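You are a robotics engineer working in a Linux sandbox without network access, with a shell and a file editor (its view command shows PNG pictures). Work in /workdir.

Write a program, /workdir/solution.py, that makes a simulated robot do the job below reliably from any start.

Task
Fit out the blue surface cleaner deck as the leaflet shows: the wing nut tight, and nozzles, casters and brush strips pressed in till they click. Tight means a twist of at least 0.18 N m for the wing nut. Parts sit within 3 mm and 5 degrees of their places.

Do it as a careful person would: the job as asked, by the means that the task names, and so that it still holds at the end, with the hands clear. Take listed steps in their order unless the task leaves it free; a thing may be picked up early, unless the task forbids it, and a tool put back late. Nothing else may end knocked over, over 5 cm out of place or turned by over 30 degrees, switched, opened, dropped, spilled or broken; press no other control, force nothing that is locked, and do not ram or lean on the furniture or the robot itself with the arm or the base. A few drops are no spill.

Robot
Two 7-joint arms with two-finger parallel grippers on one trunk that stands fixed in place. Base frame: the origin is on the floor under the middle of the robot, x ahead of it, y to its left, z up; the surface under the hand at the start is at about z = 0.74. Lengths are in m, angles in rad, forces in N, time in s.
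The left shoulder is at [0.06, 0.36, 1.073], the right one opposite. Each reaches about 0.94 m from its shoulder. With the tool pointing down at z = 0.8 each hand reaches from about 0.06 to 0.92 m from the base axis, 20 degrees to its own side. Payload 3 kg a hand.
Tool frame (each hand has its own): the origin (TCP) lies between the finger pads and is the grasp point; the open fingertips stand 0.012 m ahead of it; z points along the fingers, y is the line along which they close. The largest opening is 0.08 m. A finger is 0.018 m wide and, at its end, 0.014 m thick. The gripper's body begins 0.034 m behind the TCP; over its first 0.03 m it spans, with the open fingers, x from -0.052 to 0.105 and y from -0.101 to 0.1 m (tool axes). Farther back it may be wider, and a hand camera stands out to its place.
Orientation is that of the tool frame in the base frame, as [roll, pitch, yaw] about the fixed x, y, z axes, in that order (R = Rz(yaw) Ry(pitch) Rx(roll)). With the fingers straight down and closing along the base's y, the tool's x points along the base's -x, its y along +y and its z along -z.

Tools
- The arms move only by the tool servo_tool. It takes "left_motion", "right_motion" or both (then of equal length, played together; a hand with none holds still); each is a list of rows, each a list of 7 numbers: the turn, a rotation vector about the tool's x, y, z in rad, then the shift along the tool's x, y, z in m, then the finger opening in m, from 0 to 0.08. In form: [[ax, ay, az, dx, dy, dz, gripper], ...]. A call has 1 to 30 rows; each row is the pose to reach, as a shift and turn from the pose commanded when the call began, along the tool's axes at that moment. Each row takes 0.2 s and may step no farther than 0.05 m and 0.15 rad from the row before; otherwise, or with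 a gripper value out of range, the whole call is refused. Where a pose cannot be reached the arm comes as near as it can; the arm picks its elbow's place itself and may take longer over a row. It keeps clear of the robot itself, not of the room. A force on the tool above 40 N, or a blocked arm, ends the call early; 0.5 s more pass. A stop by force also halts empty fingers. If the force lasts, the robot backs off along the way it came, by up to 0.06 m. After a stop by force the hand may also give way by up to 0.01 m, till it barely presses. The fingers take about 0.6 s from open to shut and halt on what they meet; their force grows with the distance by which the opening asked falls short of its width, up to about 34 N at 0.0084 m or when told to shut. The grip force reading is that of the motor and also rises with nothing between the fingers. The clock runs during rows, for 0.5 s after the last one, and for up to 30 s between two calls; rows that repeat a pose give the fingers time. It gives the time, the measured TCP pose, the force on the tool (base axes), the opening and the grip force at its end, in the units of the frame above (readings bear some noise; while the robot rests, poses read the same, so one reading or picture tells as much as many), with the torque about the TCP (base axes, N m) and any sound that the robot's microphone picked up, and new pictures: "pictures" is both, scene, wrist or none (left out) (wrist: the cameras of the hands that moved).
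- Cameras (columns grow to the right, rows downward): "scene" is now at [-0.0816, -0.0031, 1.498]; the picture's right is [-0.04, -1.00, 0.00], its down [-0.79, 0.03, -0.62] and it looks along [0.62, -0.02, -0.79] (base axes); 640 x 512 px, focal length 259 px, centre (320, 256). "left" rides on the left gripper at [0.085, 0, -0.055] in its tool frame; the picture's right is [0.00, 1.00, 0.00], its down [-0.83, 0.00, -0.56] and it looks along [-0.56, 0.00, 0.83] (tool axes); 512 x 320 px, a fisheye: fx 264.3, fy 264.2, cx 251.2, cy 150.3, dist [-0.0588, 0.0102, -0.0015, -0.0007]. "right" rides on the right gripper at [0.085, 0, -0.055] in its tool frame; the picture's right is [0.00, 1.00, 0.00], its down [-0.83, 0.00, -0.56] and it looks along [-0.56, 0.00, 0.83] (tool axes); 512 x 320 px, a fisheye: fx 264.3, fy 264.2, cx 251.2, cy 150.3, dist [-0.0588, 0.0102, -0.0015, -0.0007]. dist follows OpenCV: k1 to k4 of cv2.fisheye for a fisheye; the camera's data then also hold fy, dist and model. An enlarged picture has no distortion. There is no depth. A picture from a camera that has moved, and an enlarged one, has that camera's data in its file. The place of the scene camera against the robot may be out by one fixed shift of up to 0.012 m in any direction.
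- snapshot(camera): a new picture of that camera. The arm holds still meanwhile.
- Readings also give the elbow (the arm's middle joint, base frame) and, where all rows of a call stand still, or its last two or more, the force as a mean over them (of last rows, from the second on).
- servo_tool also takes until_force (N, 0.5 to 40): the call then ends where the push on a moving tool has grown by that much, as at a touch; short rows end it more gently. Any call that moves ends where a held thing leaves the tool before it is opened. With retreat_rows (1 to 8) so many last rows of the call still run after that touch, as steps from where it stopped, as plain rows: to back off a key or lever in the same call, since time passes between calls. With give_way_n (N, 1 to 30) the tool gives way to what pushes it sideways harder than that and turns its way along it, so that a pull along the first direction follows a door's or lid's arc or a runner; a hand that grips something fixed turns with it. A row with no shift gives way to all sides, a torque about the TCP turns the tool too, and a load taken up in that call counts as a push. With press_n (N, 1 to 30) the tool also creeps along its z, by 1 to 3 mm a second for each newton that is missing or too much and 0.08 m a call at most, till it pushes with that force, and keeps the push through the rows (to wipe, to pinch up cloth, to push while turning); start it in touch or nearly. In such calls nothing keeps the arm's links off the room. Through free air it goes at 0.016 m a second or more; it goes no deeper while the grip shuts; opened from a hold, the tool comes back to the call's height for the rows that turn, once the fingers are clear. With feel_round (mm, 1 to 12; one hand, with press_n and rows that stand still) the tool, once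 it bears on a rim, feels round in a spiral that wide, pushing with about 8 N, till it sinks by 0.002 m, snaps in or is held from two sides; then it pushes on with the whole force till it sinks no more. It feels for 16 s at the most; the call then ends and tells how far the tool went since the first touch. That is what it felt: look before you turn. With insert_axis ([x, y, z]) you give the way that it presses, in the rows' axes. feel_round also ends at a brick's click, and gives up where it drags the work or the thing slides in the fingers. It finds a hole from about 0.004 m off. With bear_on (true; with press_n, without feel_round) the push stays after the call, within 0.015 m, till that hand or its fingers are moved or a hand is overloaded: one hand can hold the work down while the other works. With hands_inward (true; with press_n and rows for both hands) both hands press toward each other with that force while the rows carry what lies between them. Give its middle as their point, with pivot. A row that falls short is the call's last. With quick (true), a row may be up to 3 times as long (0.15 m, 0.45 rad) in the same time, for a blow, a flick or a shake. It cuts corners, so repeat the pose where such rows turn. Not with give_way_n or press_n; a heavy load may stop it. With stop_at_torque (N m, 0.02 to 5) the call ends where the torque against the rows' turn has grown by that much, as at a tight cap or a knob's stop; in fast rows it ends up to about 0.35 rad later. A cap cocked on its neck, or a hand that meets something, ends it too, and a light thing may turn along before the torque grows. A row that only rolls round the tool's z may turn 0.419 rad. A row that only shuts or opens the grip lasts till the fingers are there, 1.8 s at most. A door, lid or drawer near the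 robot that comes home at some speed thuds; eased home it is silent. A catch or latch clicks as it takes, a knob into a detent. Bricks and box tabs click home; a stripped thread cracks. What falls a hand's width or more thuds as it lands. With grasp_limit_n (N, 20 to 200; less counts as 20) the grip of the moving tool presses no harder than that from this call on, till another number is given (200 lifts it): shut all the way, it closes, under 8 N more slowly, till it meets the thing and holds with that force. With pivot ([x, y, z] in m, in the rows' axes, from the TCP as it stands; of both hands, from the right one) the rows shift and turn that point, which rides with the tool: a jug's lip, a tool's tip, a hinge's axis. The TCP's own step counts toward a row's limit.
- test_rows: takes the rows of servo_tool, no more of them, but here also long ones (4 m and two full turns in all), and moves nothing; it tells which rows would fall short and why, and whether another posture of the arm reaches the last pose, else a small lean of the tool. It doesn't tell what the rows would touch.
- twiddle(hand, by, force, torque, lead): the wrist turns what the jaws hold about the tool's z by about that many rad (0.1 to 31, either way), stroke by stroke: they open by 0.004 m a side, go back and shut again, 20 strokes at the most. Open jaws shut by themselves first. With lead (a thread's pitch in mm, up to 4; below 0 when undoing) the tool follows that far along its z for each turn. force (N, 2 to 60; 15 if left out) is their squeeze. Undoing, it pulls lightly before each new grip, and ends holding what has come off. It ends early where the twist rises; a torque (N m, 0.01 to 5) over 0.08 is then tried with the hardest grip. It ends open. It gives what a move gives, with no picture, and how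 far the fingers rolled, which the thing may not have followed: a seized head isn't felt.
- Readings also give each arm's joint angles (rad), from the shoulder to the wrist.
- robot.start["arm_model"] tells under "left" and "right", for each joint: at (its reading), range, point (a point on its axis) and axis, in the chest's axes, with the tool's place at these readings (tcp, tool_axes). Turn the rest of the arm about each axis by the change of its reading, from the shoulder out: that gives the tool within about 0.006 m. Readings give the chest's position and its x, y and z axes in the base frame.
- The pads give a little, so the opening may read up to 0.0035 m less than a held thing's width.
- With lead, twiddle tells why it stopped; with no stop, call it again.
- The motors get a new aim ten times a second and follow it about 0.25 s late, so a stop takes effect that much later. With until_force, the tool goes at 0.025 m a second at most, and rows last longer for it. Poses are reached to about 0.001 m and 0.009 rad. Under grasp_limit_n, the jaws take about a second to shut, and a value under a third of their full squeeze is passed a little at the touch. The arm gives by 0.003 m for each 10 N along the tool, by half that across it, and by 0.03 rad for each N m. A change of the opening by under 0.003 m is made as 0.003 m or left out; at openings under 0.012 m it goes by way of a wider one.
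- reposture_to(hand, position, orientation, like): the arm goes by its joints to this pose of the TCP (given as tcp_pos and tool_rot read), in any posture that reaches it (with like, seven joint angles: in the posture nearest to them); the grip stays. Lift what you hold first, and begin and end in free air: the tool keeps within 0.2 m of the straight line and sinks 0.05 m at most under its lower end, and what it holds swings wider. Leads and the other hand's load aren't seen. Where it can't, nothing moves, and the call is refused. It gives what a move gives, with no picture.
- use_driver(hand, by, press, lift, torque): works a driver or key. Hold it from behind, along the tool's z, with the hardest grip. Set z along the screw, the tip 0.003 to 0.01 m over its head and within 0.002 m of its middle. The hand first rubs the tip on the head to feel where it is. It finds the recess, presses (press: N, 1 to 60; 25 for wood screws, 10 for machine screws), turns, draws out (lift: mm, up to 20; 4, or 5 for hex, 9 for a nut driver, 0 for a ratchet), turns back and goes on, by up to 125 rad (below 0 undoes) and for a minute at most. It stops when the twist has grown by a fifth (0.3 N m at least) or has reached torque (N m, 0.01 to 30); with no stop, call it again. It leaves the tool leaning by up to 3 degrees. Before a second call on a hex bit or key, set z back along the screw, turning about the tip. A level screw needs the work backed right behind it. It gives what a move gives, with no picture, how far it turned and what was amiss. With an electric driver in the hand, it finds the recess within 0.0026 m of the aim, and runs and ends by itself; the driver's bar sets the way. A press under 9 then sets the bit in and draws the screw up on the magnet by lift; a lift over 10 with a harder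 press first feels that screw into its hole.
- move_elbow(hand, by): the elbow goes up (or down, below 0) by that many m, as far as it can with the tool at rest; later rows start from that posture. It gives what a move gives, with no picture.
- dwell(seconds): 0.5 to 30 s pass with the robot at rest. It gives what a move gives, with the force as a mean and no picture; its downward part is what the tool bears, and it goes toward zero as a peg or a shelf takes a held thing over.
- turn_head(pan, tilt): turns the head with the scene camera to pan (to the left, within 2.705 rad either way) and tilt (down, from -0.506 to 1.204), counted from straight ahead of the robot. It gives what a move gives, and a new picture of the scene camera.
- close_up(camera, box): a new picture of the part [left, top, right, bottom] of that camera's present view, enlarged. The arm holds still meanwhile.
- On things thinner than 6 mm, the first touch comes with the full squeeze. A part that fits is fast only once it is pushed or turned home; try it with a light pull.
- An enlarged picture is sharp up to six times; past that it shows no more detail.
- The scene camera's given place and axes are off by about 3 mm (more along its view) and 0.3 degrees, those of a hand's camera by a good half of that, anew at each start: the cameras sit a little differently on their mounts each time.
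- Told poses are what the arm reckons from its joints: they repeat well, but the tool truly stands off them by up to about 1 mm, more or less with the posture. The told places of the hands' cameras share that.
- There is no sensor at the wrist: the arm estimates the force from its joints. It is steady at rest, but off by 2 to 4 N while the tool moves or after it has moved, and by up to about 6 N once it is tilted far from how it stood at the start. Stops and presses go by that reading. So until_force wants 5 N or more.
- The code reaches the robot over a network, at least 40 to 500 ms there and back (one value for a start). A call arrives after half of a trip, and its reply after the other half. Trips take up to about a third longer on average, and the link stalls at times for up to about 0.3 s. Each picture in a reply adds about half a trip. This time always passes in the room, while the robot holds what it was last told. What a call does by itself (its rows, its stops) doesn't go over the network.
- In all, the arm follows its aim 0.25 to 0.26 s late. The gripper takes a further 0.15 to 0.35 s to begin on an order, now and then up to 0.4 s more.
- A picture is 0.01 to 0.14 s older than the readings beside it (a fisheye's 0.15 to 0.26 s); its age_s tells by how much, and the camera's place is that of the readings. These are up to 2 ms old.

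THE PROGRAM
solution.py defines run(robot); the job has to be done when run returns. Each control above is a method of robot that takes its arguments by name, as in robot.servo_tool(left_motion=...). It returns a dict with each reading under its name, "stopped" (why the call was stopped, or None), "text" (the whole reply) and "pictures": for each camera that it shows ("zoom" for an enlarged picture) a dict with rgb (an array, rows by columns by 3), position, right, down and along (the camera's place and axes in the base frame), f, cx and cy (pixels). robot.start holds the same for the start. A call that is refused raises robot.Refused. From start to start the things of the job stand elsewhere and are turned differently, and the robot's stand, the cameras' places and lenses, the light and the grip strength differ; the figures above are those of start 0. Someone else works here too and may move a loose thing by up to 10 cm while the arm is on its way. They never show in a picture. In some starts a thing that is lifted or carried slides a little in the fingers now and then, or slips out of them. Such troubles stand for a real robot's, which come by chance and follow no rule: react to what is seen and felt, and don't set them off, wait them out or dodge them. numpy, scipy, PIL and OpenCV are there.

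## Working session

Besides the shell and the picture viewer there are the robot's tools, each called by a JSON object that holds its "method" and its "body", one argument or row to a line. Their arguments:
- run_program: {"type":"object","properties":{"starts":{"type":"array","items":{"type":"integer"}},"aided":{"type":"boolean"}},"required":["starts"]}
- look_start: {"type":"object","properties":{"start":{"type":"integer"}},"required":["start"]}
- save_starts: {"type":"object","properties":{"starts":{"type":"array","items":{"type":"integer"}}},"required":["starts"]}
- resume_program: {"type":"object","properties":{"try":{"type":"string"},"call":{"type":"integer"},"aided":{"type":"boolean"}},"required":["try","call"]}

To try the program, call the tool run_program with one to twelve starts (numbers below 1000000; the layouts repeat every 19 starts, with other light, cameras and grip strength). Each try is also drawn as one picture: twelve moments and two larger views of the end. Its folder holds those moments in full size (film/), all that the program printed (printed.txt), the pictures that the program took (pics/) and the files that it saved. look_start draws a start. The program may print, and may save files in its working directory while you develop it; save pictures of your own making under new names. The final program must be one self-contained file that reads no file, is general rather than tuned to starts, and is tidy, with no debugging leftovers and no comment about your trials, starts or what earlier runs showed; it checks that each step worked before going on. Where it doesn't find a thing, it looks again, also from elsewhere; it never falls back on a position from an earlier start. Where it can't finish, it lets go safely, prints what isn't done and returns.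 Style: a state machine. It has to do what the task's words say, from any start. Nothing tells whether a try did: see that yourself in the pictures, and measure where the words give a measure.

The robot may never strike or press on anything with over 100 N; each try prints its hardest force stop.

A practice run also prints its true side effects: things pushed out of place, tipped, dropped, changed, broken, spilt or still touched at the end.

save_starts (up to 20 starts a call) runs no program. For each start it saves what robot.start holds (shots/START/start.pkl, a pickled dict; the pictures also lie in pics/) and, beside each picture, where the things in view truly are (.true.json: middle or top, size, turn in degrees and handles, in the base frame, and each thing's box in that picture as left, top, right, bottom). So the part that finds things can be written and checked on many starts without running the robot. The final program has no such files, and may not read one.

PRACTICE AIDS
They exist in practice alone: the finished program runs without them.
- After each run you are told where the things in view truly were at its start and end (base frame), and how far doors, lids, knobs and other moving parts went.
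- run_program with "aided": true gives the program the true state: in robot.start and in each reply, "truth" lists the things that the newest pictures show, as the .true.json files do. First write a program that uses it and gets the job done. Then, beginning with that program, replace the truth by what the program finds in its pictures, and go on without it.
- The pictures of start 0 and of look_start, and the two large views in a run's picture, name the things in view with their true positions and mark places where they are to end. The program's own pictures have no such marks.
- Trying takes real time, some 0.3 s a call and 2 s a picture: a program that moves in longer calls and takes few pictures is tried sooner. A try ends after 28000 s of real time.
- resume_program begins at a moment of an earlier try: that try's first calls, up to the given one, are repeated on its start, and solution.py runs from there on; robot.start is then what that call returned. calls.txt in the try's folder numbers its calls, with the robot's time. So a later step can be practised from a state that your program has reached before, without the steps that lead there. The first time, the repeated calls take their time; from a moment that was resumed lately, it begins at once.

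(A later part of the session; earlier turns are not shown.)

```bash
cd /workdir/dev; cat p2_shapes.py p3_fit.py
```

```text
# ---------------------------------------------------------------- the parts, as they sit when fitted (z up)

ALONG_X, ALONG_Y = turn(Y, np.pi / 2), turn(X, np.pi / 2)
STRIP_RADIUS, STRIP_HALF = 128, 43.9 * DEG


def bearing_shape():
    lines = [edge for r in (8.8, 10.3, 13.7) for edge in arc(r, 9) + arc(r, 0, (0, -1))]
    return Shape([Solid(lathe([(15.4, 0), (16, 0.6), (16, 8.4), (15.4, 9)]))], lines, paint=lathe([(12, 0), (12, 9)]))


def bar_shape():
    solids = [Solid(cuboid((-15, 15), (-13, 13), (0, 16))),
              Solid(carry(shift(z=8) @ ALONG_X, lathe([(6, -85), (6, 85)], 24)))]
    lines = []
    for side in (-1, 1):
        solids.append(Solid(lathe([(9.5, 0.5), (9.5, 18)]) + [92 * side, 0, 0], painted=True))
        lines += moved(shift(92 * side), arc(6.1, 18, pieces=24))
        for z, normal in ((16, Z), (0, -Z)):
            lines += line((-6.5, 4.7 * side, z), (6.5, 4.7 * side, z), normal)
            lines += line((6.5 * side, -4.7, z), (6.5 * side, 4.7, z), normal)
    return Shape(solids, lines, step=1.5)


def nut_shape():
    wing = np.array([(6, 1.5), (12.2, 2.5), (20, 13), (19.1, 20), (13.3, 20), (6, 9.6)])
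    solids = [Solid(plate(wing * [side, 1], (-2.2, 2.2)), painted=True) for side in (-1, 1)]
    hub = Solid(lathe([(7, 0), (7.5, 0.5), (7.5, 10.5), (7, 11)]), painted=True)
    return Shape([hub] + solids, arc(4.2, 11, pieces=18) + arc(4.2, 0, (0, -1), pieces=18), step=0.7, spacing=2)


def nozzle_shape():
    return Shape([Solid(lathe([(10.6, 0), (10.6, 12), (8.4, 14)]), painted=True),
                  Solid(lathe([(3.5, -13), (4.5, -12), (4.5, 0.5)], 24)),
                  Solid(lathe([(4.2, 13), (4.2, 14.5)], 24))], step=0.7, spacing=2)


def caster_shape():
    hub = shift(5, 0, 29) @ ALONG_Y
    cheek = [(-10.4, 5), (10.4, 5), (11, 32), (5, 36), (-1, 32)]
    return Shape([Solid(carry(hub, lathe([(15.4, -8), (18, -6), (18, 6), (15.4, 8)], 48)), painted=True),
                  Solid(lathe([(12.4, 0), (13, 0.6), (13, 6.1), (12.4, 6.7)])),
                  Solid(lathe([(4, -18), (5, -17), (5, 0.5)], 24)),
                  Solid(plate(cheek, (9.5, 11.7))), Solid(plate(cheek, (-11.7, -9.5)))])


def strip_shape():
    """The origin is the centre of its curve, at the level of its foot; its middle lies on +x."""
    span, inner, outer = (-STRIP_HALF, STRIP_HALF), STRIP_RADIUS - 4, STRIP_RADIUS + 4
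    angles = np.linspace(*span, 13)
    solids, lines = [], []
    for radii, zs in (((inner, outer), (0, 18)), ((inner + 1.5, outer - 1.5), (18, 36))):
        for ends in zip(angles, angles[1:]):
            corners = [r * heading(a) + z * Z for r in radii for a in ends for z in zs]
            solids.append(Solid(corners, painted=True, drawn=False, hides=False))
    for radius, side in ((inner, -1), (outer, 1)):
        lines += arc(radius, 0.3, (side, 0), (0, 1), span, 60)
    for side in (-1, 1):
        way, normal = heading(side * STRIP_HALF), heading(side * (STRIP_HALF + np.pi / 2))
        lines += line(inner * way + 0.3 * Z, outer * way + 0.3 * Z, normal, Z)
        for radius in (inner, outer):
            lines += line(radius * way + Z, radius * way + 17 * Z, Z)
    return Shape(solids, lines, step=2, spacing=3)


# ---------------------------------------------------------------- the deck and what stands round it

RIM, SOCKET_TOP, SOCKET_RADIUS, DECK_FLOOR = 80, 66, 165, 46
LUGS = [turn(Z, a * DEG) for a in (45, 135, 225, 315)]


def rim_lines():
    return [edge for r in (119.6, 122.3, 133.6, 136.2) for edge in arc(r, RIM, pieces=180)]


def socket_solid(pose):
    return Solid(carry(pose, lathe([(12, 43), (12, SOCKET_TOP)])))


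def spindle_solids():
    return [Solid(lathe([(19, DECK_FLOOR), (19, 51), (18, 52)])),
            Solid(lathe([(7.5, 51), (7.5, 59.7), (6.2, 61)])),
            Solid(np.vstack([cuboid((-6, 6), (-4.2, 4.2), (60, 75.8)), cuboid((-4.8, 4.8), (-3, 3), (77,))])),
            Solid(lathe([(3, 76), (3, 87.6), (2, 89)], 24))]


def deck_shape():
    """The origin is on the bench under the spindle; x is the long side of the spindle's key."""
    lugs = [lug @ shift(SOCKET_RADIUS) for lug in LUGS]
    lines = rim_lines() + [edge for lug in lugs for edge in moved(lug, arc(6.1, SOCKET_TOP, pieces=18))]
    solids = [socket_solid(lug) for lug in lugs]
    solids.append(Solid(lathe([(136, 42), (136, DECK_FLOOR)], 72), painted=True, drawn=False))
    for a in np.arange(36) * 10 * DEG:
        wall = [r * heading(a + d) + z * Z for r in (119, 136.8) for d in (0, 10 * DEG) for z in (42, RIM)]
        solids.append(Solid(wall, drawn=False))
    for lug in LUGS:
        solids += [Solid(carry(lug, cuboid(*box)), drawn=False)
                   for box in (((123, 177), (-18, 18), (0, 42)), ((0, 180), (-21, 21), (0, 4)), ((135, 155), (-3, 3), (42, 63)))]
    return Shape(solids, lines, step=4, spacing=4, bulk=solids + spindle_solids())


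BLOCK_HOLES = [(x, y) for x in (-30, 30) for y in (-68, 0, 68)]


def block_shape():
    holes = [edge for x, y in BLOCK_HOLES for edge in moved(shift(x, y), arc(5.3, 22, dark=(-1, 0), pieces=12))]
    return Shape([Solid(cuboid((-60, 60), (-100, 100), (0, 22)), painted=True)], holes, step=4, spacing=4)


def leaflet_shape():
    """The origin is the middle of the panel's foot; it leans back along x."""
    panel = Solid(plate([(0, 2), (3, 0), (152, 263), (149, 265)], (-210, 210)), painted=True)
    prop = Solid(plate([(0, 0), (190, 0), (95, 160)], (-210, 210)), drawn=False, hides=False)
    return Shape([panel], step=8, spacing=8, bulk=[panel, prop])


SHAPES = {"bearing": bearing_shape(), "bar": bar_shape(), "nut": nut_shape(), "nozzle": nozzle_shape(),
          "caster": caster_shape(), "strip": strip_shape(), "block": block_shape(), "deck": deck_shape(),
          "leaflet": leaflet_shape(), "spindle": Shape(spindle_solids(), step=0.8),
          "socket": Shape([socket_solid(np.eye(4))], arc(6.1, SOCKET_TOP, pieces=18), step=0.7)}


# ---------------------------------------------------------------- pictures

# Ranges of hue, saturation and lightness; the bench has lightness 1.
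COLOURS = {"red": ((-20, 10), (0.33, 1), (0.3, 9)), "green": ((100, 160), (0.47, 1), (0.25, 9)),
           "brass": ((35, 64), (0.56, 1), (0.4, 9)), "wood": ((12, 44), (0.16, 0.68), (0.5, 9)),
           "blue": ((205, 240), (0.4, 1), (0.3, 9)), "black": ((0, 360), (0, 0.45), (0, 0.6)),
           "white": ((0, 360), (0, 0.3), (1.25, 9))}


def camera_pose(picture):
    axes = np.array([picture["right"], picture["down"], picture["along"]], float).T
    return frame(Rotation.from_matrix(axes).as_matrix(), picture["position"])


class View:
    """A picture without distortion, with its camera's pose and the things that hide parts of it."""

    def __init__(self, picture, pose, screens=()):
        self.rgb = np.asarray(picture["rgb"])
        self.f = picture["f"]
        self.middle = np.array([picture["cx"], picture["cy"]]) - 0.5
        self.size = np.array(self.rgb.shape[1::-1])
        self.pose, self.eye = pose, pose[:3, 3]
        self.screens = list(screens)
        self.slopes = {}

    def project(self, points):
        local = (np.asarray(points) - self.eye) @ self.pose[:3, :3]
        return self.middle + self.f * local[..., :2] / np.maximum(local[..., 2:], 1e-3)

    def on_level(self, pixels, z):
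        """Where the rays through these pixels meet a level plane."""
        flat = (np.asarray(pixels, float) - self.middle) / self.f
        rays = np.concatenate([flat, np.ones_like(flat[..., :1])], axis=-1) @ self.pose[:3, :3].T
        return self.eye + rays * ((z - self.eye[2]) / np.minimum(rays[..., 2:], -1e-3))

    def shows(self, points, border=2):
        pixels = self.project(points)
        shown = np.all((pixels >= border) & (pixels <= self.size - 1 - border), axis=-1)
        for shape, pose in self.screens:
            back = inverse(pose)
            shown[shown] = ~shape.hidden(carry(back, points[shown]), carry(back, self.eye))
        return shown

    def scale(self, point):
        """Pixels to the metre at that point."""
        return self.f / max(norm(point - self.eye), 0.02)

    def masks(self):
        """For each colour, where the picture has it.  Colours are judged against the grey of the bench."""
        soft = cv2.GaussianBlur(self.rgb.astype(np.float32), (0, 0), 0.7) + 1
        width, height = self.size // 5
        inner = soft[height:-height, width:-width]
        plain = inner[(np.ptp(inner, axis=2) < 0.2 * inner.max(axis=2)) & (inner.max(axis=2) > 50)]
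        grey = np.median(plain, axis=0) if len(plain) > 2000 else np.float32(110)
        hue, depth, light = cv2.split(cv2.cvtColor(soft / grey, cv2.COLOR_RGB2HSV))
        masks = {colour: ((hue - hues[0]) % 360 <= hues[1] - hues[0]) & (depth >= depths[0]) & (depth <= depths[1])
                 & (light >= lights[0]) & (light <= lights[1]) for colour, (hues, depths, lights) in COLOURS.items()}
        widest = int(min(0.055 * self.scale(self.on_level(self.size / 2, TABLE)), 250))
        masks["black"] &= light < 0.58 * cv2.morphologyEx(light, cv2.MORPH_CLOSE, np.ones((widest, widest)))
        return masks

    def outline(self, shape, pose, grow=0.0):
        """The pixels that a thing covers."""
        mask = np.zeros(self.size[::-1], np.uint8)
        for solid in shape.solids:
            corners = carry(pose, solid.corners)
            if ((corners - self.eye) @ self.pose[:3, 2]).min() > 0.01:
                cv2.fillConvexPoly(mask, cv2.convexHull(np.round(self.project(corners)).astype(np.int32)), 1)
        return cv2.distanceTransform(1 - mask, cv2.DIST_L2, 3) <= grow * self.scale(self.on_level(self.size / 2, TABLE))

    def blobs(self, colour, z, skip=False):
        """The patches of a colour, large ones first: the middle pixel of each, and its area at about that height."""
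        mask = (self.masks[colour] & ~np.asarray(skip)).astype(np.uint8)
        _, _, stats, middles = cv2.connectedComponentsWithStats(cv2.morphologyEx(mask, cv2.MORPH_CLOSE, np.ones((3, 3))))
        return [(middle, count / self.scale(self.on_level(middle, z)) ** 2)
                for middle, count in sorted(zip(middles[1:], stats[1:, 4]), key=lambda blob: -blob[1]) if count > 5]

    def slope(self, blur):
        """The picture's slopes along its columns and rows, at about that blur."""
        level = int(np.clip(round(2 * np.log2(max(blur, 0.7))), -1, 7))
        if level not in self.slopes:
            sigma = 2 ** (level / 2)
            soft = cv2.GaussianBlur(self.rgb.astype(np.float32), (0, 0), sigma)
            gain = np.hypot(sigma, 1.0) * 2.5 / 8
            self.slopes[level] = [cv2.Sobel(soft, cv2.CV_32F, *d) * gain for d in ((1, 0), (0, 1))]
        return self.slopes[level]


def sample(image, pixels):
    pixels = pixels.astype(np.float32)
    return cv2.remap(image, pixels[..., 0], pixels[..., 1], cv2.INTER_LINEAR, borderMode=cv2.BORDER_REPLICATE)


class Match:
    """The picture's edges next to the edges of a shape at a pose."""

    def __init__(self, shape, pose, view, reach):
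        shown = shape.visible(carry(inverse(pose), view.eye))
        self.whole = shape.weight[shown].sum()
        shown = shown[view.shows(carry(pose, shape.points[shown]))]
        self.view, self.local, self.shown = view, shape.points[shown], shape.weight[shown].sum()
        scale = view.scale(carry(pose, shape.centre))
        points = carry(pose, self.local)
        pixels = view.project(points)
        along, dark = (view.project(points + way[shown] @ pose[:3, :3].T * 1e-4) - pixels
                       for way in (shape.along, shape.dark))
        self.share = shape.weight[shown] * np.minimum(norm(along) / 1e-4 / scale, 1)
        along = unit(along)
        self.across = along[:, ::-1] * [1, -1]
        self.span = max(reach * scale, 2.0)
        self.edge, self.clear = pixels, np.zeros(len(pixels))
        if len(pixels):
            self.search(pixels, along, np.sign(np.sum(dark * self.across, axis=1)))

    def search(self, pixels, along, dark_side):
        steps = np.linspace(-1, 1, 21) * self.span
        probes = pixels[:, None] + steps[None, :, None] * self.across[:, None]
        dx, dy = (sample(s, probes) for s in self.view.slope(self.span / 7))
        square, aslant = (dx * d[:, 0, None, None] + dy * d[:, 1, None, None] for d in (self.across, along))
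        square, aslant = norm(square) * (square.sum(axis=2) * dark_side[:, None] <= 0), norm(aslant)
        rise = square[:, 1:-1]
        peak = (rise >= square[:, :-2]) & (rise > square[:, 2:]) & (rise > 9) & (rise > 1.6 * aslant[:, 1:-1])
        merit = peak * rise / (rise + 40) * np.exp(-0.5 * (steps[1:-1] / (0.6 * self.span)) ** 2)
        rows, best = np.arange(len(pixels)), merit.argmax(axis=1) + 1
        before, at, after = (square[rows, best + k] for k in (-1, 0, 1))
        between = np.clip(0.5 * (before - after) / np.minimum(before - 2 * at + after, -1e-6), -0.5, 0.5)
        self.edge = pixels + (steps[best] + between * (steps[1] - steps[0]))[:, None] * self.across
        self.clear = (merit.max(axis=1) > 0) * at / (at + 20)

    def misses(self, pose):
        return np.sum((self.edge - self.view.project(carry(pose, self.local))) * self.across, axis=1)

    def equations(self, pose, centre):
        """Normal equations for a small turn about the centre and a shift."""
        points, rot = carry(pose, self.local), self.view.pose[:3, :3]
        local = (points - self.view.eye) @ rot
        depth = local[:, 2:]
        pull = np.hstack([self.across, -np.sum(self.across * local[:, :2], axis=1, keepdims=True) / depth])
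        pull = pull * self.view.f / depth @ rot.T
        rows, miss = np.hstack([np.cross(points - centre, pull), pull]), self.misses(pose)
        weight = self.share * self.clear / (1 + (miss / (0.3 * self.span)) ** 2) ** 2 / (0.5 * self.span) ** 2
        return rows.T @ (rows * weight[:, None]), rows.T @ (miss * weight)


class Fit:
    """A pose fitted to pictures: score is the share of the edges in view that were found, seen the share in view."""

    def __init__(self, shape, guess, views, leeway, reaches, axes=None):
        """leeway: how far the guess may be out, as three turns and three shifts along these axes."""
        basis = np.kron(np.eye(2), np.eye(3) if axes is None else axes[:3, :3])
        stiffness = basis @ np.diag(1 / np.square(leeway)) @ basis.T
        pose, home = guess, carry(guess, shape.centre)
        for reach in reaches:
            matches = [Match(shape, pose, view, reach * MM) for view in views]
            for _ in range(3):
                centre = carry(pose, shape.centre)
                lhs = stiffness.copy()
                rhs = -stiffness @ np.concatenate([rotvec_of(pose @ inverse(guess)), centre - home])
                for match in matches:
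                    a, b = match.equations(pose, centre)
                    lhs, rhs = lhs + a, rhs + b
                step = np.linalg.solve(lhs, rhs)
                pose = shift(*step[3:]) @ turn_about(centre, step[:3]) @ pose
        found = sum((m.share * (m.clear > 0) * (np.abs(m.misses(pose)) < 0.45 * m.span)).sum() for m in matches)
        self.pose, self.matches = pose, matches
        self.score = found / max(sum(m.share.sum() for m in matches), 1e-6)
        self.seen = sum(m.shown for m in matches) / max(sum(m.whole for m in matches), 1e-6)
```

```bash
cd /workdir/dev; cat p3_more.py p4_arm.py p5_rig.py; ls /workdir /workdir/dev; cat /workdir/build.py
```

```text
# ---------------------------------------------------------------- telling things by colour and outline

def resting(shape, down):
    """The shape as it rests on the side that faces about that way, with its lowest point at z = 0."""
    planes = ConvexHull(shape.corners).equations
    climb = planes[:, :3] @ unit(down)
    depth = -(planes[:, :3] @ shape.cloud.mean(axis=0) + planes[:, 3])
    pose = swing(planes[(climb / depth).argmax(), :3], -Z)
    return shift(z=-carry(pose, shape.corners)[:, 2].min()) @ pose


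class Looks:
    """How a kind of thing shows: a patch of colour with an area in a range (mm2) round a mark.

    It rests on one of the sides that are listed, the likely ones first; None stands for its stem in a hole.
    It looks the same again after a turn by period.  Grain is the size of the finest detail that tells.
    """

    def __init__(self, kind, colour, mark, areas, sides, grain, period=360):
        self.shape, self.colour, self.mark = SHAPES[kind], colour, np.array(mark) * MM
        self.areas, self.grain, self.period = np.array(areas) * MM ** 2, grain * MM, period * DEG
        self.rests = [[np.eye(4) if down is None else resting(self.shape, down) for down in group] for group in sides]

    def paint_share(self, pose, view):
        """How much of the thing's paint shows where it should, and how many spots of it should show."""
        spots = carry(pose, self.shape.paint[~self.shape.hidden(self.shape.paint, carry(inverse(pose), view.eye))])
        pixels = np.round(view.project(spots[view.shows(spots)])).astype(int)
        near = cv2.dilate(view.masks[self.colour].astype(np.uint8), np.ones((3, 3)))
        return near[pixels[:, 1], pixels[:, 0]].sum() / max(len(pixels), 1), len(pixels)

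    def evidence(self, view, grain):
        """Maps of where an edge of each of eight directions, or else the paint, lies within grain pixels."""
        dx, dy = view.slope(grain / 3)
        most = (dx * dx + dy * dy).argmax(axis=2)[..., None]
        dx, dy = (np.take_along_axis(d, most, axis=2)[..., 0] for d in (dx, dy))
        steep, way = np.hypot(dx, dy), np.arctan2(dy, dx)
        maps = [np.minimum(steep / 22, 1) * (steep > 8) * (np.abs(np.cos(way - k * np.pi / 8)) > 0.93) for k in range(8)]
        reach = cv2.getStructuringElement(cv2.MORPH_ELLIPSE, (2 * int(grain / 2) + 1,) * 2)
        maps = [cv2.dilate(m.astype(np.float32), reach) for m in maps] + [view.masks[self.colour]]
        return np.pad(np.array(maps, np.float32), ((0, 0), (1, 1), (1, 1)))

    def guesses(self, view, pixel, floor, rests, slack):
        """Poses on that floor with the mark within slack of the pixel, the most promising first."""
        shape, found = self.shape, []
        scale = view.scale(view.on_level(pixel, floor))
        grain = max(self.grain * scale, 2)
        maps = self.evidence(view, grain)
        steps = np.arange(-np.ceil(slack * scale / grain), np.ceil(slack * scale / grain) + 1) * grain
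        shifts = cuboid(steps, steps, (0,))[:, :2]
        turns = int(self.period * norm(shape.corners - self.mark).max() * scale / grain / 1.5) + 1
        for rest, yaw in itertools.product(rests, np.arange(turns) * self.period / turns):
            pose = shift(z=floor) @ turn(Z, yaw) @ rest
            mark = carry(pose, self.mark)
            pose = shift(*view.on_level(pixel, mark[2]) - mark) @ pose
            eye = carry(inverse(pose), view.eye)
            shown, paint = shape.visible(eye), shape.paint[~shape.hidden(shape.paint, eye)]
            shown = shown[::len(shown) // 150 + 1]
            pixels = view.project(carry(pose, np.vstack([shape.points[shown], paint])))
            along = view.project(carry(pose, shape.points[shown] + shape.along[shown] * 1e-4)) - pixels[:len(shown)]
            ways = np.round(np.arctan2(along[:, 1], along[:, 0]) * 8 / np.pi + 4).astype(int) % 8
            at = np.clip(np.round(pixels + shifts[:, None]).astype(int), -1, view.size) + 1
            hits = maps[np.append(ways, [8] * len(paint)).astype(int), at[..., 1], at[..., 0]]
            merit = 2 * hits[:, :len(shown)].mean(axis=1) + hits[:, len(shown):].sum(axis=1) / max(len(paint), 1)
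            pose = shift(*view.on_level(pixel + shifts[merit.argmax()], mark[2]) - carry(pose, self.mark)) @ pose
            found.append((merit.max(), pose))
        return [pose for _, pose in sorted(found, key=lambda guess: -guess[0])]

    def settle(self, guess, views, slack):
        """The fit of a thing that rests on something level, and its merit."""
        reaches = [reach for reach in (24, 12, 6, 3, 1.5, 0.8) if 0.3 * self.grain <= reach * MM <= 1.5 * slack]
        tilt = 0.3 * MM / self.shape.radius
        fit = Fit(self.shape, guess, views, [tilt, tilt, slack / self.shape.radius, slack, slack, 0.2 * MM], reaches)
        paint = max(self.paint_share(fit.pose, view)[0] for view in views)
        fit.merit = fit.score * min(0.6 + 0.6 * paint, 1) * min(fit.seen / 0.5, 1)
        return fit

    def polish(self, fit, views):
        """Tries for a better fit from the pose found, and from slightly turned ones."""
        centre = carry(fit.pose, self.shape.centre)
        for way in (0, 1, -1):
            guess = turn_about(centre, Z * way * self.grain / self.shape.radius) @ fit.pose
            fit = max(fit, self.settle(guess, views, self.grain), key=lambda fit: fit.merit)
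        return fit

    def search(self, view, pixel, floors, slack):
        """The best fit of the thing with its mark within slack of the pixel."""
        best = None
        for rests in self.rests:
            for floor in floors:
                tried = []
                for guess in self.guesses(view, pixel, floor, rests, slack):
                    if len(tried) < 3 or len(tried) < 6 and all(gap_between(guess, other)[1] > 0.3 for other in tried):
                        tried.append(guess)
                fit = max((self.settle(guess, [view], 2 * self.grain) for guess in tried), key=lambda fit: fit.merit)
                fit = self.polish(fit, [view])
                best = fit if best is None or fit.merit > best.merit else best
            if best.merit > 0.55:
                break
        return best

    def spill(self, pose, view):
        """How much of the thing's surroundings has its colour too."""
        around = view.outline(self.shape, pose, 3 * self.grain) & ~view.outline(self.shape, pose, self.grain)
        return view.masks[self.colour][around].sum() / max(around.sum(), 1)


LOOKS = {kind: Looks(kind, *rest) for kind, *rest in (
    ("bearing", "red", (0, 0, 9), (25, 600), [[-Z]], 2, 0),
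    ("caster", "red", (5, 0, 31), (150, 3000), [[Y, -Y], [None, X, -X]], 2.5),
    ("nozzle", "green", (0, 0, 7), (50, 1000), [[X], [None, Z, X - Z / 2]], 2),
    ("nut", "brass", (0, 0, 9), (25, 900), [[Y], [-Z, Z, Y + X / 3, Y - X / 3]], 2),
    ("bar", "brass", (92, 0, 12), (25, 700), [[-Z], [Z, Y]], 3),
    ("strip", "black", (115, 0, 16), (500, 16000), [[-Z], [Z, X, -X]], 4),
    ("block", "wood", (0, 0, 22), (6000, 45000), [[-Z]], 5, 180),
    ("deck", "blue", (0, 0, 55), (30000, 120000), [[-Z]], 4, 90),
    ("leaflet", "white", (78, 0, 135), (40000, 300000), [[None]], 10))}


# ---------------------------------------------------------------- an arm's joints

def spins(axis, angles):
    skew = np.cross(np.eye(3), axis)
    angles = np.asarray(angles)[..., None, None]
    return np.eye(3) + np.sin(angles) * skew + (1 - np.cos(angles)) * (skew @ skew)


def spun(rots, vectors):
    return (rots @ vectors[..., None])[..., 0]


def angle_about(axis, a, b):
    """The turn about the axis that brings a nearest to b."""
    return np.arctan2(np.cross(a, b) @ axis, np.sum(a * b, axis=-1) - (a @ axis) * (b @ axis))


def two_turns(outer, inner, a, b):
    """Both pairs of angles, along a new first axis, that take a to b about two axes at right angles."""
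    along_outer, along_inner = b @ outer, a @ inner
    rest = np.sum(b * b, axis=-1) - along_outer ** 2 - along_inner ** 2
    rest = np.sqrt(np.where(rest > 0, rest, np.nan))
    between = (along_outer[..., None] * outer + along_inner[..., None] * inner
               + np.stack([rest, -rest])[..., None] * np.cross(outer, inner))
    return angle_about(outer, between, b), angle_about(inner, a, between)


class Arm:
    """Kinematics of one arm, in the base frame."""

    MARGIN = 0.12

    def __init__(self, start, hand):
        model = start["arm_model"][hand]
        chest = frame(np.transpose(start["chest axes"]), start["chest position"])
        self.zero, self.range = np.array(model["at"]), np.array(model["range"])
        self.points, self.axes = carry(chest, model["point"]), unit(np.array(model["axis"]) @ chest[:3, :3].T)
        self.tool = chest @ frame(Rotation.from_matrix(np.transpose(model["tool_axes"])).as_matrix(), model["tcp"])
        self.shoulder, self.elbow, self.wrist = self.points[[1, 3, 5]]
        self.points[6] += self.axes[6] * ((self.wrist - self.points[6]) @ self.axes[6])
        self.side = np.sign(self.shoulder[1])

    def motion(self, joint, change):
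        pose = np.zeros(np.shape(change) + (4, 4))
        pose[..., :3, :3] = spins(self.axes[joint], change)
        pose[..., :3, 3] = self.points[joint] - pose[..., :3, :3] @ self.points[joint]
        pose[..., 3, 3] = 1
        return pose

    def chain(self, joints):
        """For postures of any leading shape: a point on each joint's axis, the axes, and the tool's pose."""
        pose, points, axes = np.eye(4), [], []
        for k in range(7):
            pose = pose @ self.motion(k, joints[..., k] - self.zero[k])
            points.append(pose[..., :3, :3] @ self.points[k] + pose[..., :3, 3])
            axes.append(pose[..., :3, :3] @ self.axes[k])
        return np.stack(points, axis=-2), np.stack(axes, axis=-2), pose @ self.tool

    def room(self, joints):
        """The least distance of any joint from its stop; the stretched elbow counts as one."""
        room = np.minimum(joints - self.range[:, 0], self.range[:, 1] - joints).min(axis=-1)
        return np.minimum(room, joints[..., 3] - 0.55)

    def postures(self, pose, count=96):
        """All postures that reach the pose, one family for each of count angles of the last joint."""
        last = np.linspace(*self.range[6], count) - self.zero[6]
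        rest = pose @ inverse(self.tool) @ self.motion(6, -last)
        span = norm(rest[:, :3, :3] @ self.wrist + rest[:, :3, 3] - self.shoulder)
        upper, fore = self.shoulder - self.elbow, self.wrist - self.elbow
        cosine = (upper @ upper + fore @ fore - span ** 2) / (2 * norm(upper) * norm(fore))
        near = np.abs(cosine) < 1
        last, rest = last[near], rest[near]
        bend = angle_about(self.axes[3], fore, upper) % (2 * np.pi) - np.arccos(cosine[near])
        from_elbow = spun(spins(self.axes[3], -bend), upper) - fore
        from_hand = spun(inverse(rest), np.append(self.shoulder, 1))[:, :3] - self.wrist
        roll, tilt = two_turns(self.axes[4], self.axes[5], from_hand, from_elbow)
        lower = spins(self.axes[3], bend) @ spins(self.axes[4], roll) @ spins(self.axes[5], tilt)
        ball = rest[:, :3, :3] @ np.swapaxes(lower, -1, -2)
        aim = ball @ self.axes[2]
        pan, lift = two_turns(self.axes[0], self.axes[1], np.broadcast_to(self.axes[2], aim.shape), aim)
        left = np.swapaxes(spins(self.axes[0], pan) @ spins(self.axes[1], lift), -1, -2) @ ball
        twist = angle_about(self.axes[2], self.axes[1], left @ self.axes[1])
        joints = np.stack(np.broadcast_arrays(pan, lift, twist, bend, roll, tilt, last), axis=-1).reshape(-1, 7)
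        joints = joints[np.isfinite(joints).all(axis=1)] + self.zero
        middle = self.range.mean(axis=1)
        joints = (joints - middle + np.pi) % (2 * np.pi) - np.pi + middle
        return joints[self.room(joints) > self.MARGIN]

    def strain(self, joints):
        """How awkward postures are: near the stops, or with the elbow low or toward the other arm."""
        elbow = self.chain(joints)[0][..., 3, :] - self.shoulder
        room = np.minimum(joints - self.range[:, 0], self.range[:, 1] - joints)
        return (np.sum(np.maximum(0.6 - room, 0) ** 2, axis=-1) * 4 + np.maximum(0.9 - joints[..., 3], 0) ** 2 * 8
                + 0.1 * (joints[..., 2] ** 2 + joints[..., 4] ** 2) + 6 * np.maximum(0.1 - elbow[..., 2], 0)
                + 4 * np.maximum(-0.15 - self.side * elbow[..., 1], 0))

    def track(self, joints, pose):
        """The postures that small joint changes lead to from these, and whether they reach the pose."""
        for _ in range(6):
            points, axes, tool = self.chain(joints)
            miss = np.concatenate([pose[:3, 3] - tool[:, :3, 3], 0.3 * rotvec_of(pose @ inverse(tool))], axis=1)
            if np.all(norm(miss) < 0.5 * MM):
                break
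            rates = np.concatenate([np.cross(axes, tool[:, None, :3, 3] - points), 0.3 * axes], axis=2)
            damped = np.swapaxes(rates, 1, 2) @ rates + 1e-4 * np.eye(6)
            joints = joints + np.clip((rates @ np.linalg.solve(damped, miss[..., None]))[..., 0], -0.4, 0.4)
        return joints, (norm(miss) < 2 * MM) & (self.room(joints) > self.MARGIN)


# ---------------------------------------------------------------- the robot's controls, in terms of poses

OPEN = 0.08


def fisheye_pixel(picture, local):
    """Where a hand camera shows a point that is given in its own axes."""
    off = np.arctan2(norm(local[:2]), local[2])
    bent = off * (1 + sum(k * off ** (2 * n + 2) for n, k in enumerate(picture["dist"])))
    return np.array([picture["cx"], picture["cy"]]) + picture["f"] * bent * unit(local[:2])


def pad_shape():
    """The edges of the open finger pads that face the hand camera."""
    pad = (line((8.9, 9.5, -5.7), (8.9, 9.5, 9), X, -Y) + line((8.9, 2, -6.2), (8.9, 8.5, -6.2), X, -Z)
           + line((-8.9, 2, -6.2), (-8.9, 6.5, -6.2), -Z, X))
    lines = [edge * [1, side, 1] for edge in moved(shift(y=OPEN / MM / 2), pad) for side in (1, -1)]
    return Shape([Solid(cuboid((-9, 9), (-1, 1), (-6, 12)), drawn=False, hides=False)], lines, step=0.5)


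class Rig:
    def __init__(self, robot):
        self.robot, self.reading = robot, dict(robot.start)
        self.lenses = robot.start["pictures"]
        self.arms = {hand: Arm(robot.start, hand) for hand in HANDS}
        self.opening = {hand: OPEN for hand in HANDS}
        self.mount = {hand: inverse(self.tool(hand)) @ camera_pose(self.lenses[hand]) for hand in HANDS}

    def call(self, control, **arguments):
        reply = getattr(self.robot, control)(**arguments)
        self.reading.update(reply)
        return reply

    def tool(self, hand):
        return frame(Rotation.from_euler("xyz", self.reading[hand + "_tool_rot"]).as_matrix(),
                     self.reading[hand + "_tcp_pos"])

    def joints(self, hand):
        return np.array(self.reading[hand + "_joint angles"])

    def width(self, hand):
        return self.reading[hand + "_grip_width"]

    def force(self, hand):
        return np.array(self.reading[hand + "_ft_force"])

    def glide(self, hand, *goals, step=0.04, rest=1, opening=None, **options):
        """Moves the tool along straight lines through these poses; the reply tells of a stop."""
        if opening is not None:
            self.opening[hand] = float(np.clip(opening, 0, OPEN))
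        path = [self.tool(hand)]
        for goal in goals:
            start = path[-1]
            distance, angle = gap_between(start, goal)
            count = int(max(distance / step, angle / min(0.13, 8 * step))) + 1
            path += [blend(start, goal, (k + 1) / count) for k in range(count)]
        path = path[1:] + path[-1:] * rest
        while path:
            steps, path = inverse(self.tool(hand)) @ np.array(path[:30]), path[30:]
            rows = np.column_stack([rotvec_of(steps), steps[:, :3, 3], np.full(len(steps), self.opening[hand])])
            reply = self.call("servo_tool", **{hand + "_motion": rows.tolist()}, **options)
            if reply["stopped"]:
                break
        return reply

    def stay(self, hand, rows=1, opening=None, **options):
        """Rows that stand still: to work the fingers, or to press."""
        if opening is not None:
            self.opening[hand] = float(np.clip(opening, 0, OPEN))
        return self.call("servo_tool", **{hand + "_motion": [[0.0] * 6 + [self.opening[hand]]] * rows}, **options)

    def repose(self, hand, pose, joints):
        return self.call("reposture_to", hand=hand, position=pose[:3, 3].tolist(), like=joints.tolist(),
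                         orientation=Rotation.from_matrix(pose[:3, :3]).as_euler("xyz").tolist())

    def enlarge(self, hand, middle, half):
        """An enlarged part of a hand camera's picture."""
        size = np.array(self.lenses[hand]["rgb"].shape[1::-1])
        half = np.minimum(half, size / 2)
        middle = np.clip(middle, half, size - half)
        box = np.round([*(middle - half), *(middle + half)]).astype(int).tolist()
        return self.call("close_up", camera=hand, box=box)["pictures"]["zoom"]

    def look(self, hand, point, radius):
        """A view of all within that radius of the point."""
        camera, lens = self.tool(hand) @ self.mount[hand], self.lenses[hand]
        local = carry(inverse(camera), point)
        half = max(lens["f"] * np.arctan(radius / norm(local)), 30)
        return View(self.enlarge(hand, fisheye_pixel(lens, local), np.array([half, 0.625 * half])), camera)

    def calibrate(self, hand):
        """Finds how the hand camera truly sits, from where it shows the open finger pads."""
        views = []
        for side in (-1, 1):
            local = carry(inverse(self.mount[hand]), [0, side * (OPEN / 2 + 4 * MM), 0])
            picture = dict(self.enlarge(hand, fisheye_pixel(self.lenses[hand], local), np.array([45, 45])))
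            rgb = np.asarray(picture["rgb"], float)
            picture["rgb"] = 3 * np.minimum(rgb, 2.2 * np.percentile(rgb.mean(axis=2), 6) + 15)
            views.append(View(picture, self.mount[hand]))
        fit = Fit(pad_shape(), np.eye(4), views, [3 * MM] * 6, (7, 4, 2, 1, 0.5))
        self.mount[hand] = inverse(fit.pose) @ self.mount[hand]
        return fit
/workdir:
build.py
dev
mont.py
pics
runs
shots
solution.py
start0
v

/workdir/dev:
base0.py
col.py
dbg.py
exp0.py
exp1.py
exp1_keep.py
exp2.py
feas.py
feas2.py
lay0.py
layout.py
load.py
maps.py
meas.py
mktruth.py
p1_geom.py
p2_shapes.py
p3_fit.py
p3_more.py
p4_arm.py
p5_rig.py
p6_room.py
p7_plan.py
rect.py
resume3.py
sv.py
t_id.py
t_wide.py
truths.pkl
truthworld.py
import glob,sys
parts=sorted(glob.glob('/workdir/dev/p[0-9]*.py'))+['/workdir/dev/'+a for a in sys.argv[1:]]
open('/workdir/solution.py','w').write(''.join(open(p).read() for p in parts))
```

```bash
cd /workdir/dev; cat p6_room.py p7_plan.py
```

```text
# ---------------------------------------------------------------- keeping clear of things

# Boxes in the tool frame, in mm: x from, to; y from, to; z from, to; the margin to keep.  The hand is the
# same on both sides of y = 0.  The first three are a finger, whose y counts from the face of its pad.
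HAND_BOXES = MM * np.array([(-9, 9, 0, 14.5, -6.2, 12.2, 0.9), (-10, 10, 0, 21, -15, -6, 1.5),
                            (-10.5, 10.5, 0, 26.5, -35, -15, 1.5), (-21, 21, 0, 101, -110, -34, 4),
                            (-32, 32, 0, 101, -110, -70, 5), (-53, -20, 0, 17, -100, -44, 5),
                            (76, 99, 0, 13, -85, -50, 5), (95, 112, 0, 13, -85, -60, 5),
                            (20, 90, 0, 13, -100, -72, 5), (-62, 62, 0, 62, -155, -107, 8),
                            (-48, 48, 0, 48, -250, -107, 8)])
MARGINS = HAND_BOXES[:, 6]
LINK_RADIUS = 0.075


def hand_boxes(opening, shut=None):
    """Low and high corners of the hand's boxes; the fingers fill their way from opening to shut."""
    low, high = HAND_BOXES[:, 0:6:2].copy(), HAND_BOXES[:, 1:6:2].copy()
    low[:3, 1] += (opening if shut is None else shut) / 2
    high[:3, 1] += opening / 2
    return low, high


def hand_corners(opening):
    low, high = hand_boxes(opening)
    picks = cuboid((0, 1), (0, 1), (0, 1))
    corners = low[:, None] + picks * (high - low)[:, None]
    return np.concatenate([corners, corners * [1, -1, 1]], axis=1)


@functools.lru_cache(maxsize=64)
def hand_cloud(opening_mm):
    """Points on the hand's surface, in the tool frame."""
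    clouds = []
    for k, (low, high) in enumerate(zip(*hand_boxes(opening_mm * MM))):
        counts = ((high - low) / (3 * MM if k < 3 else 9 * MM)).astype(int) + 2
        grid = cuboid(*(np.linspace(a, b, n) for a, b, n in zip(low, high, counts)))
        clouds.append(grid[np.any((grid == low) | (grid == high), axis=1)])
    cloud = np.concatenate(clouds)
    return np.concatenate([cloud, cloud * [1, -1, 1]])


def hand_gaps(local, opening, shut=None):
    """For each of the hand's boxes, the distance of the nearest of these points of the tool frame."""
    local = local[(np.abs(local[:, 0] - 0.025) < 0.11) & (np.abs(local[:, 1]) < 0.125) & (local[:, 2] < 0.035)]
    if not len(local):
        return np.full(len(HAND_BOXES), 0.03)
    local = np.column_stack([local[:, 0], np.abs(local[:, 1]), local[:, 2]]).T.astype(np.float32)
    low, high = (corner.astype(np.float32)[..., None] for corner in hand_boxes(opening, shut))
    outside = np.maximum(np.maximum(low - local, local - high), 0)
    return np.sqrt(np.sum(outside * outside, axis=1).min(axis=1))


def hand_shape(opening):
    """The fingers as they hide things from a camera."""
    outline = [(0, 12.2), (13, 12.2), (15, -6), (26.5, -24), (26.5, -36), (0, -36)]
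    fingers = [[(x, side * (y + opening / MM / 2), z) for x in (-9.6, 9.6) for y, z in outline] for side in (-1, 1)]
    body = cuboid((-21, 21), (-101, 101), (-110, -35))
    return Screen([Solid(corners) for corners in fingers + [body]])


def link_points(arm, joints):
    """Middles of balls that cover an arm from its shoulder to its wrist."""
    points = arm.chain(joints)[0][..., [1, 2, 3, 5, 6], :]
    shares = np.array([0.25, 0.5, 0.75, 1.0])[:, None, None]
    between = points[..., None, :-1, :] * (1 - shares) + points[..., None, 1:, :] * shares
    return between.reshape(*points.shape[:-2], -1, 3)


class Thing:
    def __init__(self, kind, pose, score=0.0):
        self.kind, self.shape, self.pose, self.score = kind, SHAPES[kind], pose, score

    @property
    def centre(self):
        return carry(self.pose, self.shape.centre)

    def cloud(self):
        return carry(self.pose, self.shape.cloud)


class Room:
    """What a hand, its load and its arm have to keep clear of."""

    def __init__(self, table, clouds):
        self.table = table
        self.cloud = np.concatenate([np.empty((0, 3)), *clouds])
        self.tree, self.columns = cKDTree(self.cloud), self.cloud.T.astype(np.float32)

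    def hand_room(self, tool, opening, shut=None):
        """The least distance between the hand and anything, less the margins."""
        lowest = (hand_corners(opening) @ tool[2, :3]).min(axis=1) + tool[2, 3] - self.table
        back = inverse(tool).astype(np.float32)
        gaps = hand_gaps((back[:3, :3] @ self.columns + back[:3, 3:]).T, opening, shut)
        return (np.minimum(gaps, lowest + 2 * MM * (np.arange(len(gaps)) == 0)) - MARGINS).min()

    def gap(self, points, most=0.03):
        return min(self.tree.query(points, distance_upper_bound=most)[0].min(), most)

    def arm_clear(self, arm, joints):
        balls = link_points(arm, joints)
        near = self.tree.query(balls, distance_upper_bound=LINK_RADIUS)[0] < LINK_RADIUS
        return ~(near | (balls[..., 2] < self.table + LINK_RADIUS + 0.01)).any(axis=-1)


# ---------------------------------------------------------------- ways to hold the parts

PAD = cuboid((-8.9, 8.9), (0,), (-6.2, 12.2)) * MM


class Grip:
    """The tool's pose in a part's frame.  Only a fitting grip may put the part in its place."""

    def __init__(self, pose, spot, width, cost, fitting):
        self.pose, self.spot, self.width, self.cost, self.fitting = pose, spot, width, cost, fitting

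    @property
    def awkwardness(self):
        """What speaks against fitting the part with this grip."""
        return self.cost + 2 * (tilt_of(self.pose) / (30 * DEG)) ** 2


def grips_at(spot, closings, width, cost, fitting=False, low=-99, high=99, step=15):
    """Grips that close on the spot along these lines, from all sides, with the pads between low and high in z."""
    grips = []
    for closing in closings:
        first = -Z if abs(closing[2]) < 0.9 else X
        first = unit(first - closing * (first @ closing))
        for pitch in np.arange(0, 360, step) * DEG:
            along = spins(closing, pitch) @ first
            for across in (closing, -closing):
                rot = np.column_stack([np.cross(across, along), across, along])
                heights = PAD @ rot[2] / MM
                tcp = np.array([*spot[:2], np.clip(spot[2], low - heights.min(), high - heights.max())])
                grips.append(Grip(frame(rot, tcp * MM), np.array(spot) * MM, width * MM, cost,
                                  fitting and along[2] < -0.65))
    return grips


def all_round(count):
    return [heading(k * np.pi / count) for k in range(count)]


def strip_grips(angle):
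    way = heading(angle * DEG)
    return (grips_at(way * STRIP_RADIUS + 16 * Z, [way], 8, abs(angle) / 8, abs(angle) < 30, low=12)
            + grips_at(way * STRIP_RADIUS + 18 * Z, [Z], 37, 2 + abs(angle) / 20))


GRIPS = {
    "bearing": grips_at((0, 0, 5), all_round(12), 32, 0, True, low=1.2),
    "bar": (grips_at((0, 0, 8), [Y], 26, 0, True, low=1.5)
            + [grip for x in (-50, 50) for grip in grips_at((x, 0, 8), [Y, Z], 12, 2)]),
    "nut": (grips_at((0, 0, 8), [Y], 15, 0, True, low=4) + grips_at((0, 0, 14), [X], 40, 0.3, True, low=3)
            + grips_at((0, 0, 10), [X], 40, 0, step=7.5) + grips_at((0, 0, 7), [Z], 15, 1.5)),
    "nozzle": (grips_at((0, 0, 7), all_round(6), 21.2, 0, True, low=2)
               + grips_at((0, 0, -7), all_round(6), 9, 0, high=-1.5) + grips_at((0, 0, 0.7), [Z], 27.5, 1.5)),
    "caster": (grips_at((0, 0, 27), [Y], 23.4, 0, True) + grips_at((5, 0, 29), [X], 36, 0.7, True)
               + grips_at((0, 0, -10), all_round(6), 10, 0, high=-1.5) + grips_at((2, 0, 14.5), [Z], 65, 2)
               + [grip for angle in (-45, -22, 22) for grip in grips_at((5, 0, 29), [spins(Y, angle * DEG) @ X], 36, 1.5)]),
    "strip": [grip for angle in (0, -12, 12, -24, 24, -36, 36) for grip in strip_grips(angle)],
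}


# ---------------------------------------------------------------- planning

HOVER = 0.06


def tilt_of(tool):
    return np.arccos(np.clip(-tool[2, 2], -1, 1))


def backed(tool, distance):
    return tool @ shift(z=-distance)


def raised(pose, height):
    return shift(z=height) @ pose


class Visit:
    """A hand at a part: its grip, its pose there, and the pose and posture from which it comes."""

    def __init__(self, hand, grip, tool, opening, hover, joints, cost):
        self.hand, self.grip, self.tool, self.opening = hand, grip, tool, opening
        self.hover, self.joints, self.cost = hover, joints, cost


class Handover:
    def __init__(self, giver, taker, cost):
        self.giver, self.taker, self.cost = giver, taker, cost


class Planner:
    """Finds how one part gets to its seat.  The seats are the poses that count as its place."""

    def __init__(self, arms, room, kind, seats, rise):
        self.arms, self.room, self.kind, self.seats, self.rise = arms, room, kind, seats, rise
        self.shape, self.postures, self.settings, self.slack = SHAPES[kind], {}, {}, 0
        fitting = [grip for grip in GRIPS[kind] if grip.fitting and self.straddles(grip, grip.width + 10 * MM)]
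        self.fitting = sorted(fitting, key=lambda grip: grip.awkwardness)

    def easiest(self, hand, pose):
        """A few of the least strained postures at the pose, and their strains."""
        key = (hand, *np.round(pose[:3].ravel(), 4) + 0.0)
        if key not in self.postures:
            joints = self.arms[hand].postures(pose)
            strain = self.arms[hand].strain(joints)
            best = np.argsort(strain)[:12:2]
            self.postures[key] = joints[best], strain[best]
        return self.postures[key]

    def least_strain(self, hand, pose):
        return self.easiest(hand, pose)[1].min(initial=np.inf)

    def posture(self, hand, poses):
        """Strain and posture at the first pose, from which the arm can follow on through the others."""
        arm = self.arms[hand]
        joints, strain = self.easiest(hand, poses[-1])
        if not len(joints):
            return None
        good = self.room.arm_clear(arm, joints)
        for pose in poses[-2::-1]:
            joints, reached = arm.track(joints, pose)
            good &= reached
        if not good.any():
            return None
        strain = np.where(good, np.maximum(strain, arm.strain(joints)), np.inf)
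        return strain.min(), joints[strain.argmin()]

    def straddles(self, grip, opening):
        """Whether the pads, and nothing else of the hand, meet the part."""
        local = carry(inverse(grip.pose), self.shape.cloud)
        spot = carry(inverse(grip.pose), grip.spot)
        gaps = hand_gaps(local, opening, grip.width + 1.5 * MM)
        return abs(spot[0]) < 8 * MM and -6 * MM < spot[2] < 10 * MM and gaps[:3].min() > 0 and gaps[3:].min() > 3 * MM

    def picks(self, part, hands=HANDS):
        """The ways to take the part from where it lies, best first."""
        visits, support = [], carry(part, self.shape.corners)[:, 2].min()
        for grip in GRIPS[self.kind]:
            tool = part @ grip.pose
            if tilt_of(tool) > 53 * DEG or abs(tool[2, 1]) > 0.15:
                continue
            tips = carry(tool, hand_corners(grip.width + 8 * MM)[0])[:, 2].min()
            tool = raised(tool, max(support + 1.2 * MM - tips, 0))
            grip = Grip(inverse(part) @ tool, grip.spot, grip.width, grip.cost, grip.fitting)
            for play, cost in ((16 * MM, 0), (10 * MM, 0.3), (6 * MM, 1)):
                opening = grip.width + play
                room = self.room.hand_room(tool, opening, grip.width)
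                if room > 0 and self.straddles(grip, opening):
                    break
            else:
                continue
            if not all(self.room.hand_room(backed(tool, back), opening) > 0 for back in (0.015, 0.035, HOVER)):
                continue
            cost += grip.cost + (tilt_of(tool) / (45 * DEG)) ** 2
            for hand in hands:
                found = self.posture(hand, [backed(tool, HOVER), tool])
                if found:
                    visits.append(Visit(hand, grip, tool, opening, backed(tool, HOVER), found[1], cost + found[0]))
        return sorted(visits, key=lambda visit: visit.cost)

    def setting(self, hand, grip, part, rise):
        """The visit that sets the part down from above at that pose, if there is room and reach."""
        tool, opening = part @ grip.pose, min(grip.width + 10 * MM, OPEN)
        key = (hand, grip.width, *np.round(tool[:3].ravel(), 4) + 0.0)
        if key not in self.settings:
            poses = [tool, raised(tool, rise / 2), raised(tool, rise), backed(tool, 0.02), backed(tool, 0.045)]
            clear = all(self.room.hand_room(pose, opening, grip.width) > -self.slack for pose in poses)
            self.settings[key] = clear and self.posture(hand, [raised(tool, rise), backed(tool, 0.045), tool])
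        found = self.settings[key]
        return found and Visit(hand, grip, tool, opening, raised(tool, rise), found[1], found[0] + grip.awkwardness)

    def seating(self, hand, grip):
        """The best way to put the part in its place with this grip."""
        if not grip.fitting:
            return None
        strains = [self.least_strain(hand, seat @ grip.pose) for seat in self.seats]
        visits = (self.setting(hand, grip, self.seats[k], self.rise) for k in np.argsort(strains) if strains[k] < np.inf)
        return next(filter(None, visits), None)

    @staticmethod
    def between_hands(giving, taking):
        """The room that two hands on one part leave each other, as one comes and the other goes."""
        room = np.inf
        for moving, still in ((taking, giving), (giving, taking)):
            cloud = carry(inverse(moving.pose) @ still.pose, hand_cloud(round(still.width / MM)))
            for back in (0, 0.012, 0.03):
                gaps = hand_gaps(cloud + back * Z, moving.width + 9 * MM, moving.width)
                room = min(room, (gaps - MARGINS).min())
                if room <= 0:
                    return room
        return room

    def meeting(self, giver, giving, taking):
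        """Where in free air both arms hold the part at ease."""
        taker = OTHER[giver]
        across = unit((backed(taking.pose, 0.2) - backed(giving.pose, 0.2))[:3, 3])
        down = giving.pose[:3, 2] + taking.pose[:3, 2] + 0.01 * giving.pose[:3, 0]
        down = unit(down - across * (down @ across))
        side = self.arms[taker].side * Y
        level = frame(np.column_stack([side, -Z, np.cross(side, -Z)]) @ np.array([across, down, np.cross(across, down)]))
        level = level @ shift(*-(giving.spot + taking.spot) / 2)
        best = None
        for roll, pitch, yaw in itertools.product((0, -25, 25), (0, -25, -50), (0, -35, 35)):
            part = (shift(0.47, 0, self.room.table + 0.24) @ turn(Z, yaw * DEG) @ turn(X, roll * DEG)
                    @ turn(Y, pitch * DEG) @ level)
            give, take = part @ giving.pose, part @ taking.pose
            gives = self.posture(giver, [give, backed(give, HOVER), give])
            if not gives or (best and gives[0] >= best.cost):
                continue
            takes = self.posture(taker, [backed(take, HOVER), take])
            if not takes or (best and gives[0] + takes[0] >= best.cost):
                continue
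            apart = cKDTree(link_points(self.arms[giver], gives[1])).query(link_points(self.arms[taker], takes[1]))[0]
            if apart.min() > 2.4 * LINK_RADIUS and min(self.room.hand_room(tool, OPEN) for tool in (give, take)) > 0.015:
                best = Handover(Visit(giver, giving, give, giving.width + 9 * MM, give, gives[1], 0),
                                Visit(taker, taking, take, taking.width + 12 * MM, backed(take, HOVER), takes[1], 0),
                                gives[0] + takes[0])
                if best.cost < 0.6:
                    break
        return best

    def handover(self, hand, grip, limit=np.inf):
        """The best way to pass the part to the other hand, in a grip with which that can seat it."""
        options = []
        for taking in self.fitting:
            if taking.awkwardness + 1.5 >= limit or (options and taking.awkwardness + 1.5 > min(options)[0]):
                break
            seating = self.seating(OTHER[hand], taking)
            room = self.between_hands(grip, taking) if seating and seating.cost + 1.5 < limit else -1
            if room > -self.slack:
                options.append((seating.cost + 1.5 + max(1 - room / (2 * MM), 0), len(options), taking))
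        best = None
        for cost, _, taking in sorted(options)[:4]:
            if cost >= limit:
                break
            meeting = self.meeting(hand, grip, taking)
            if meeting and cost + meeting.cost / 2 < limit:
                best, limit = meeting, cost + meeting.cost / 2
                best.cost = limit
        return best

    def onward(self, hand, grip, limit=np.inf):
        """What a hand that holds the part should do with it: seat it or hand it over."""
        seating = self.seating(hand, grip)
        if seating and seating.cost < limit:
            return self.handover(hand, grip, seating.cost - 1) or seating
        return self.handover(hand, grip, limit)

    def best_pick(self, picks, limit=12):
        """The pick that leads to the seat in the easiest way, with the cost of all that."""
        best = None
        for pick in picks[:24]:
            onward = pick.cost < limit and self.onward(pick.hand, pick.grip, limit - pick.cost)
            if onward:
                best, limit = pick, pick.cost + onward.cost
        return best, limit
```

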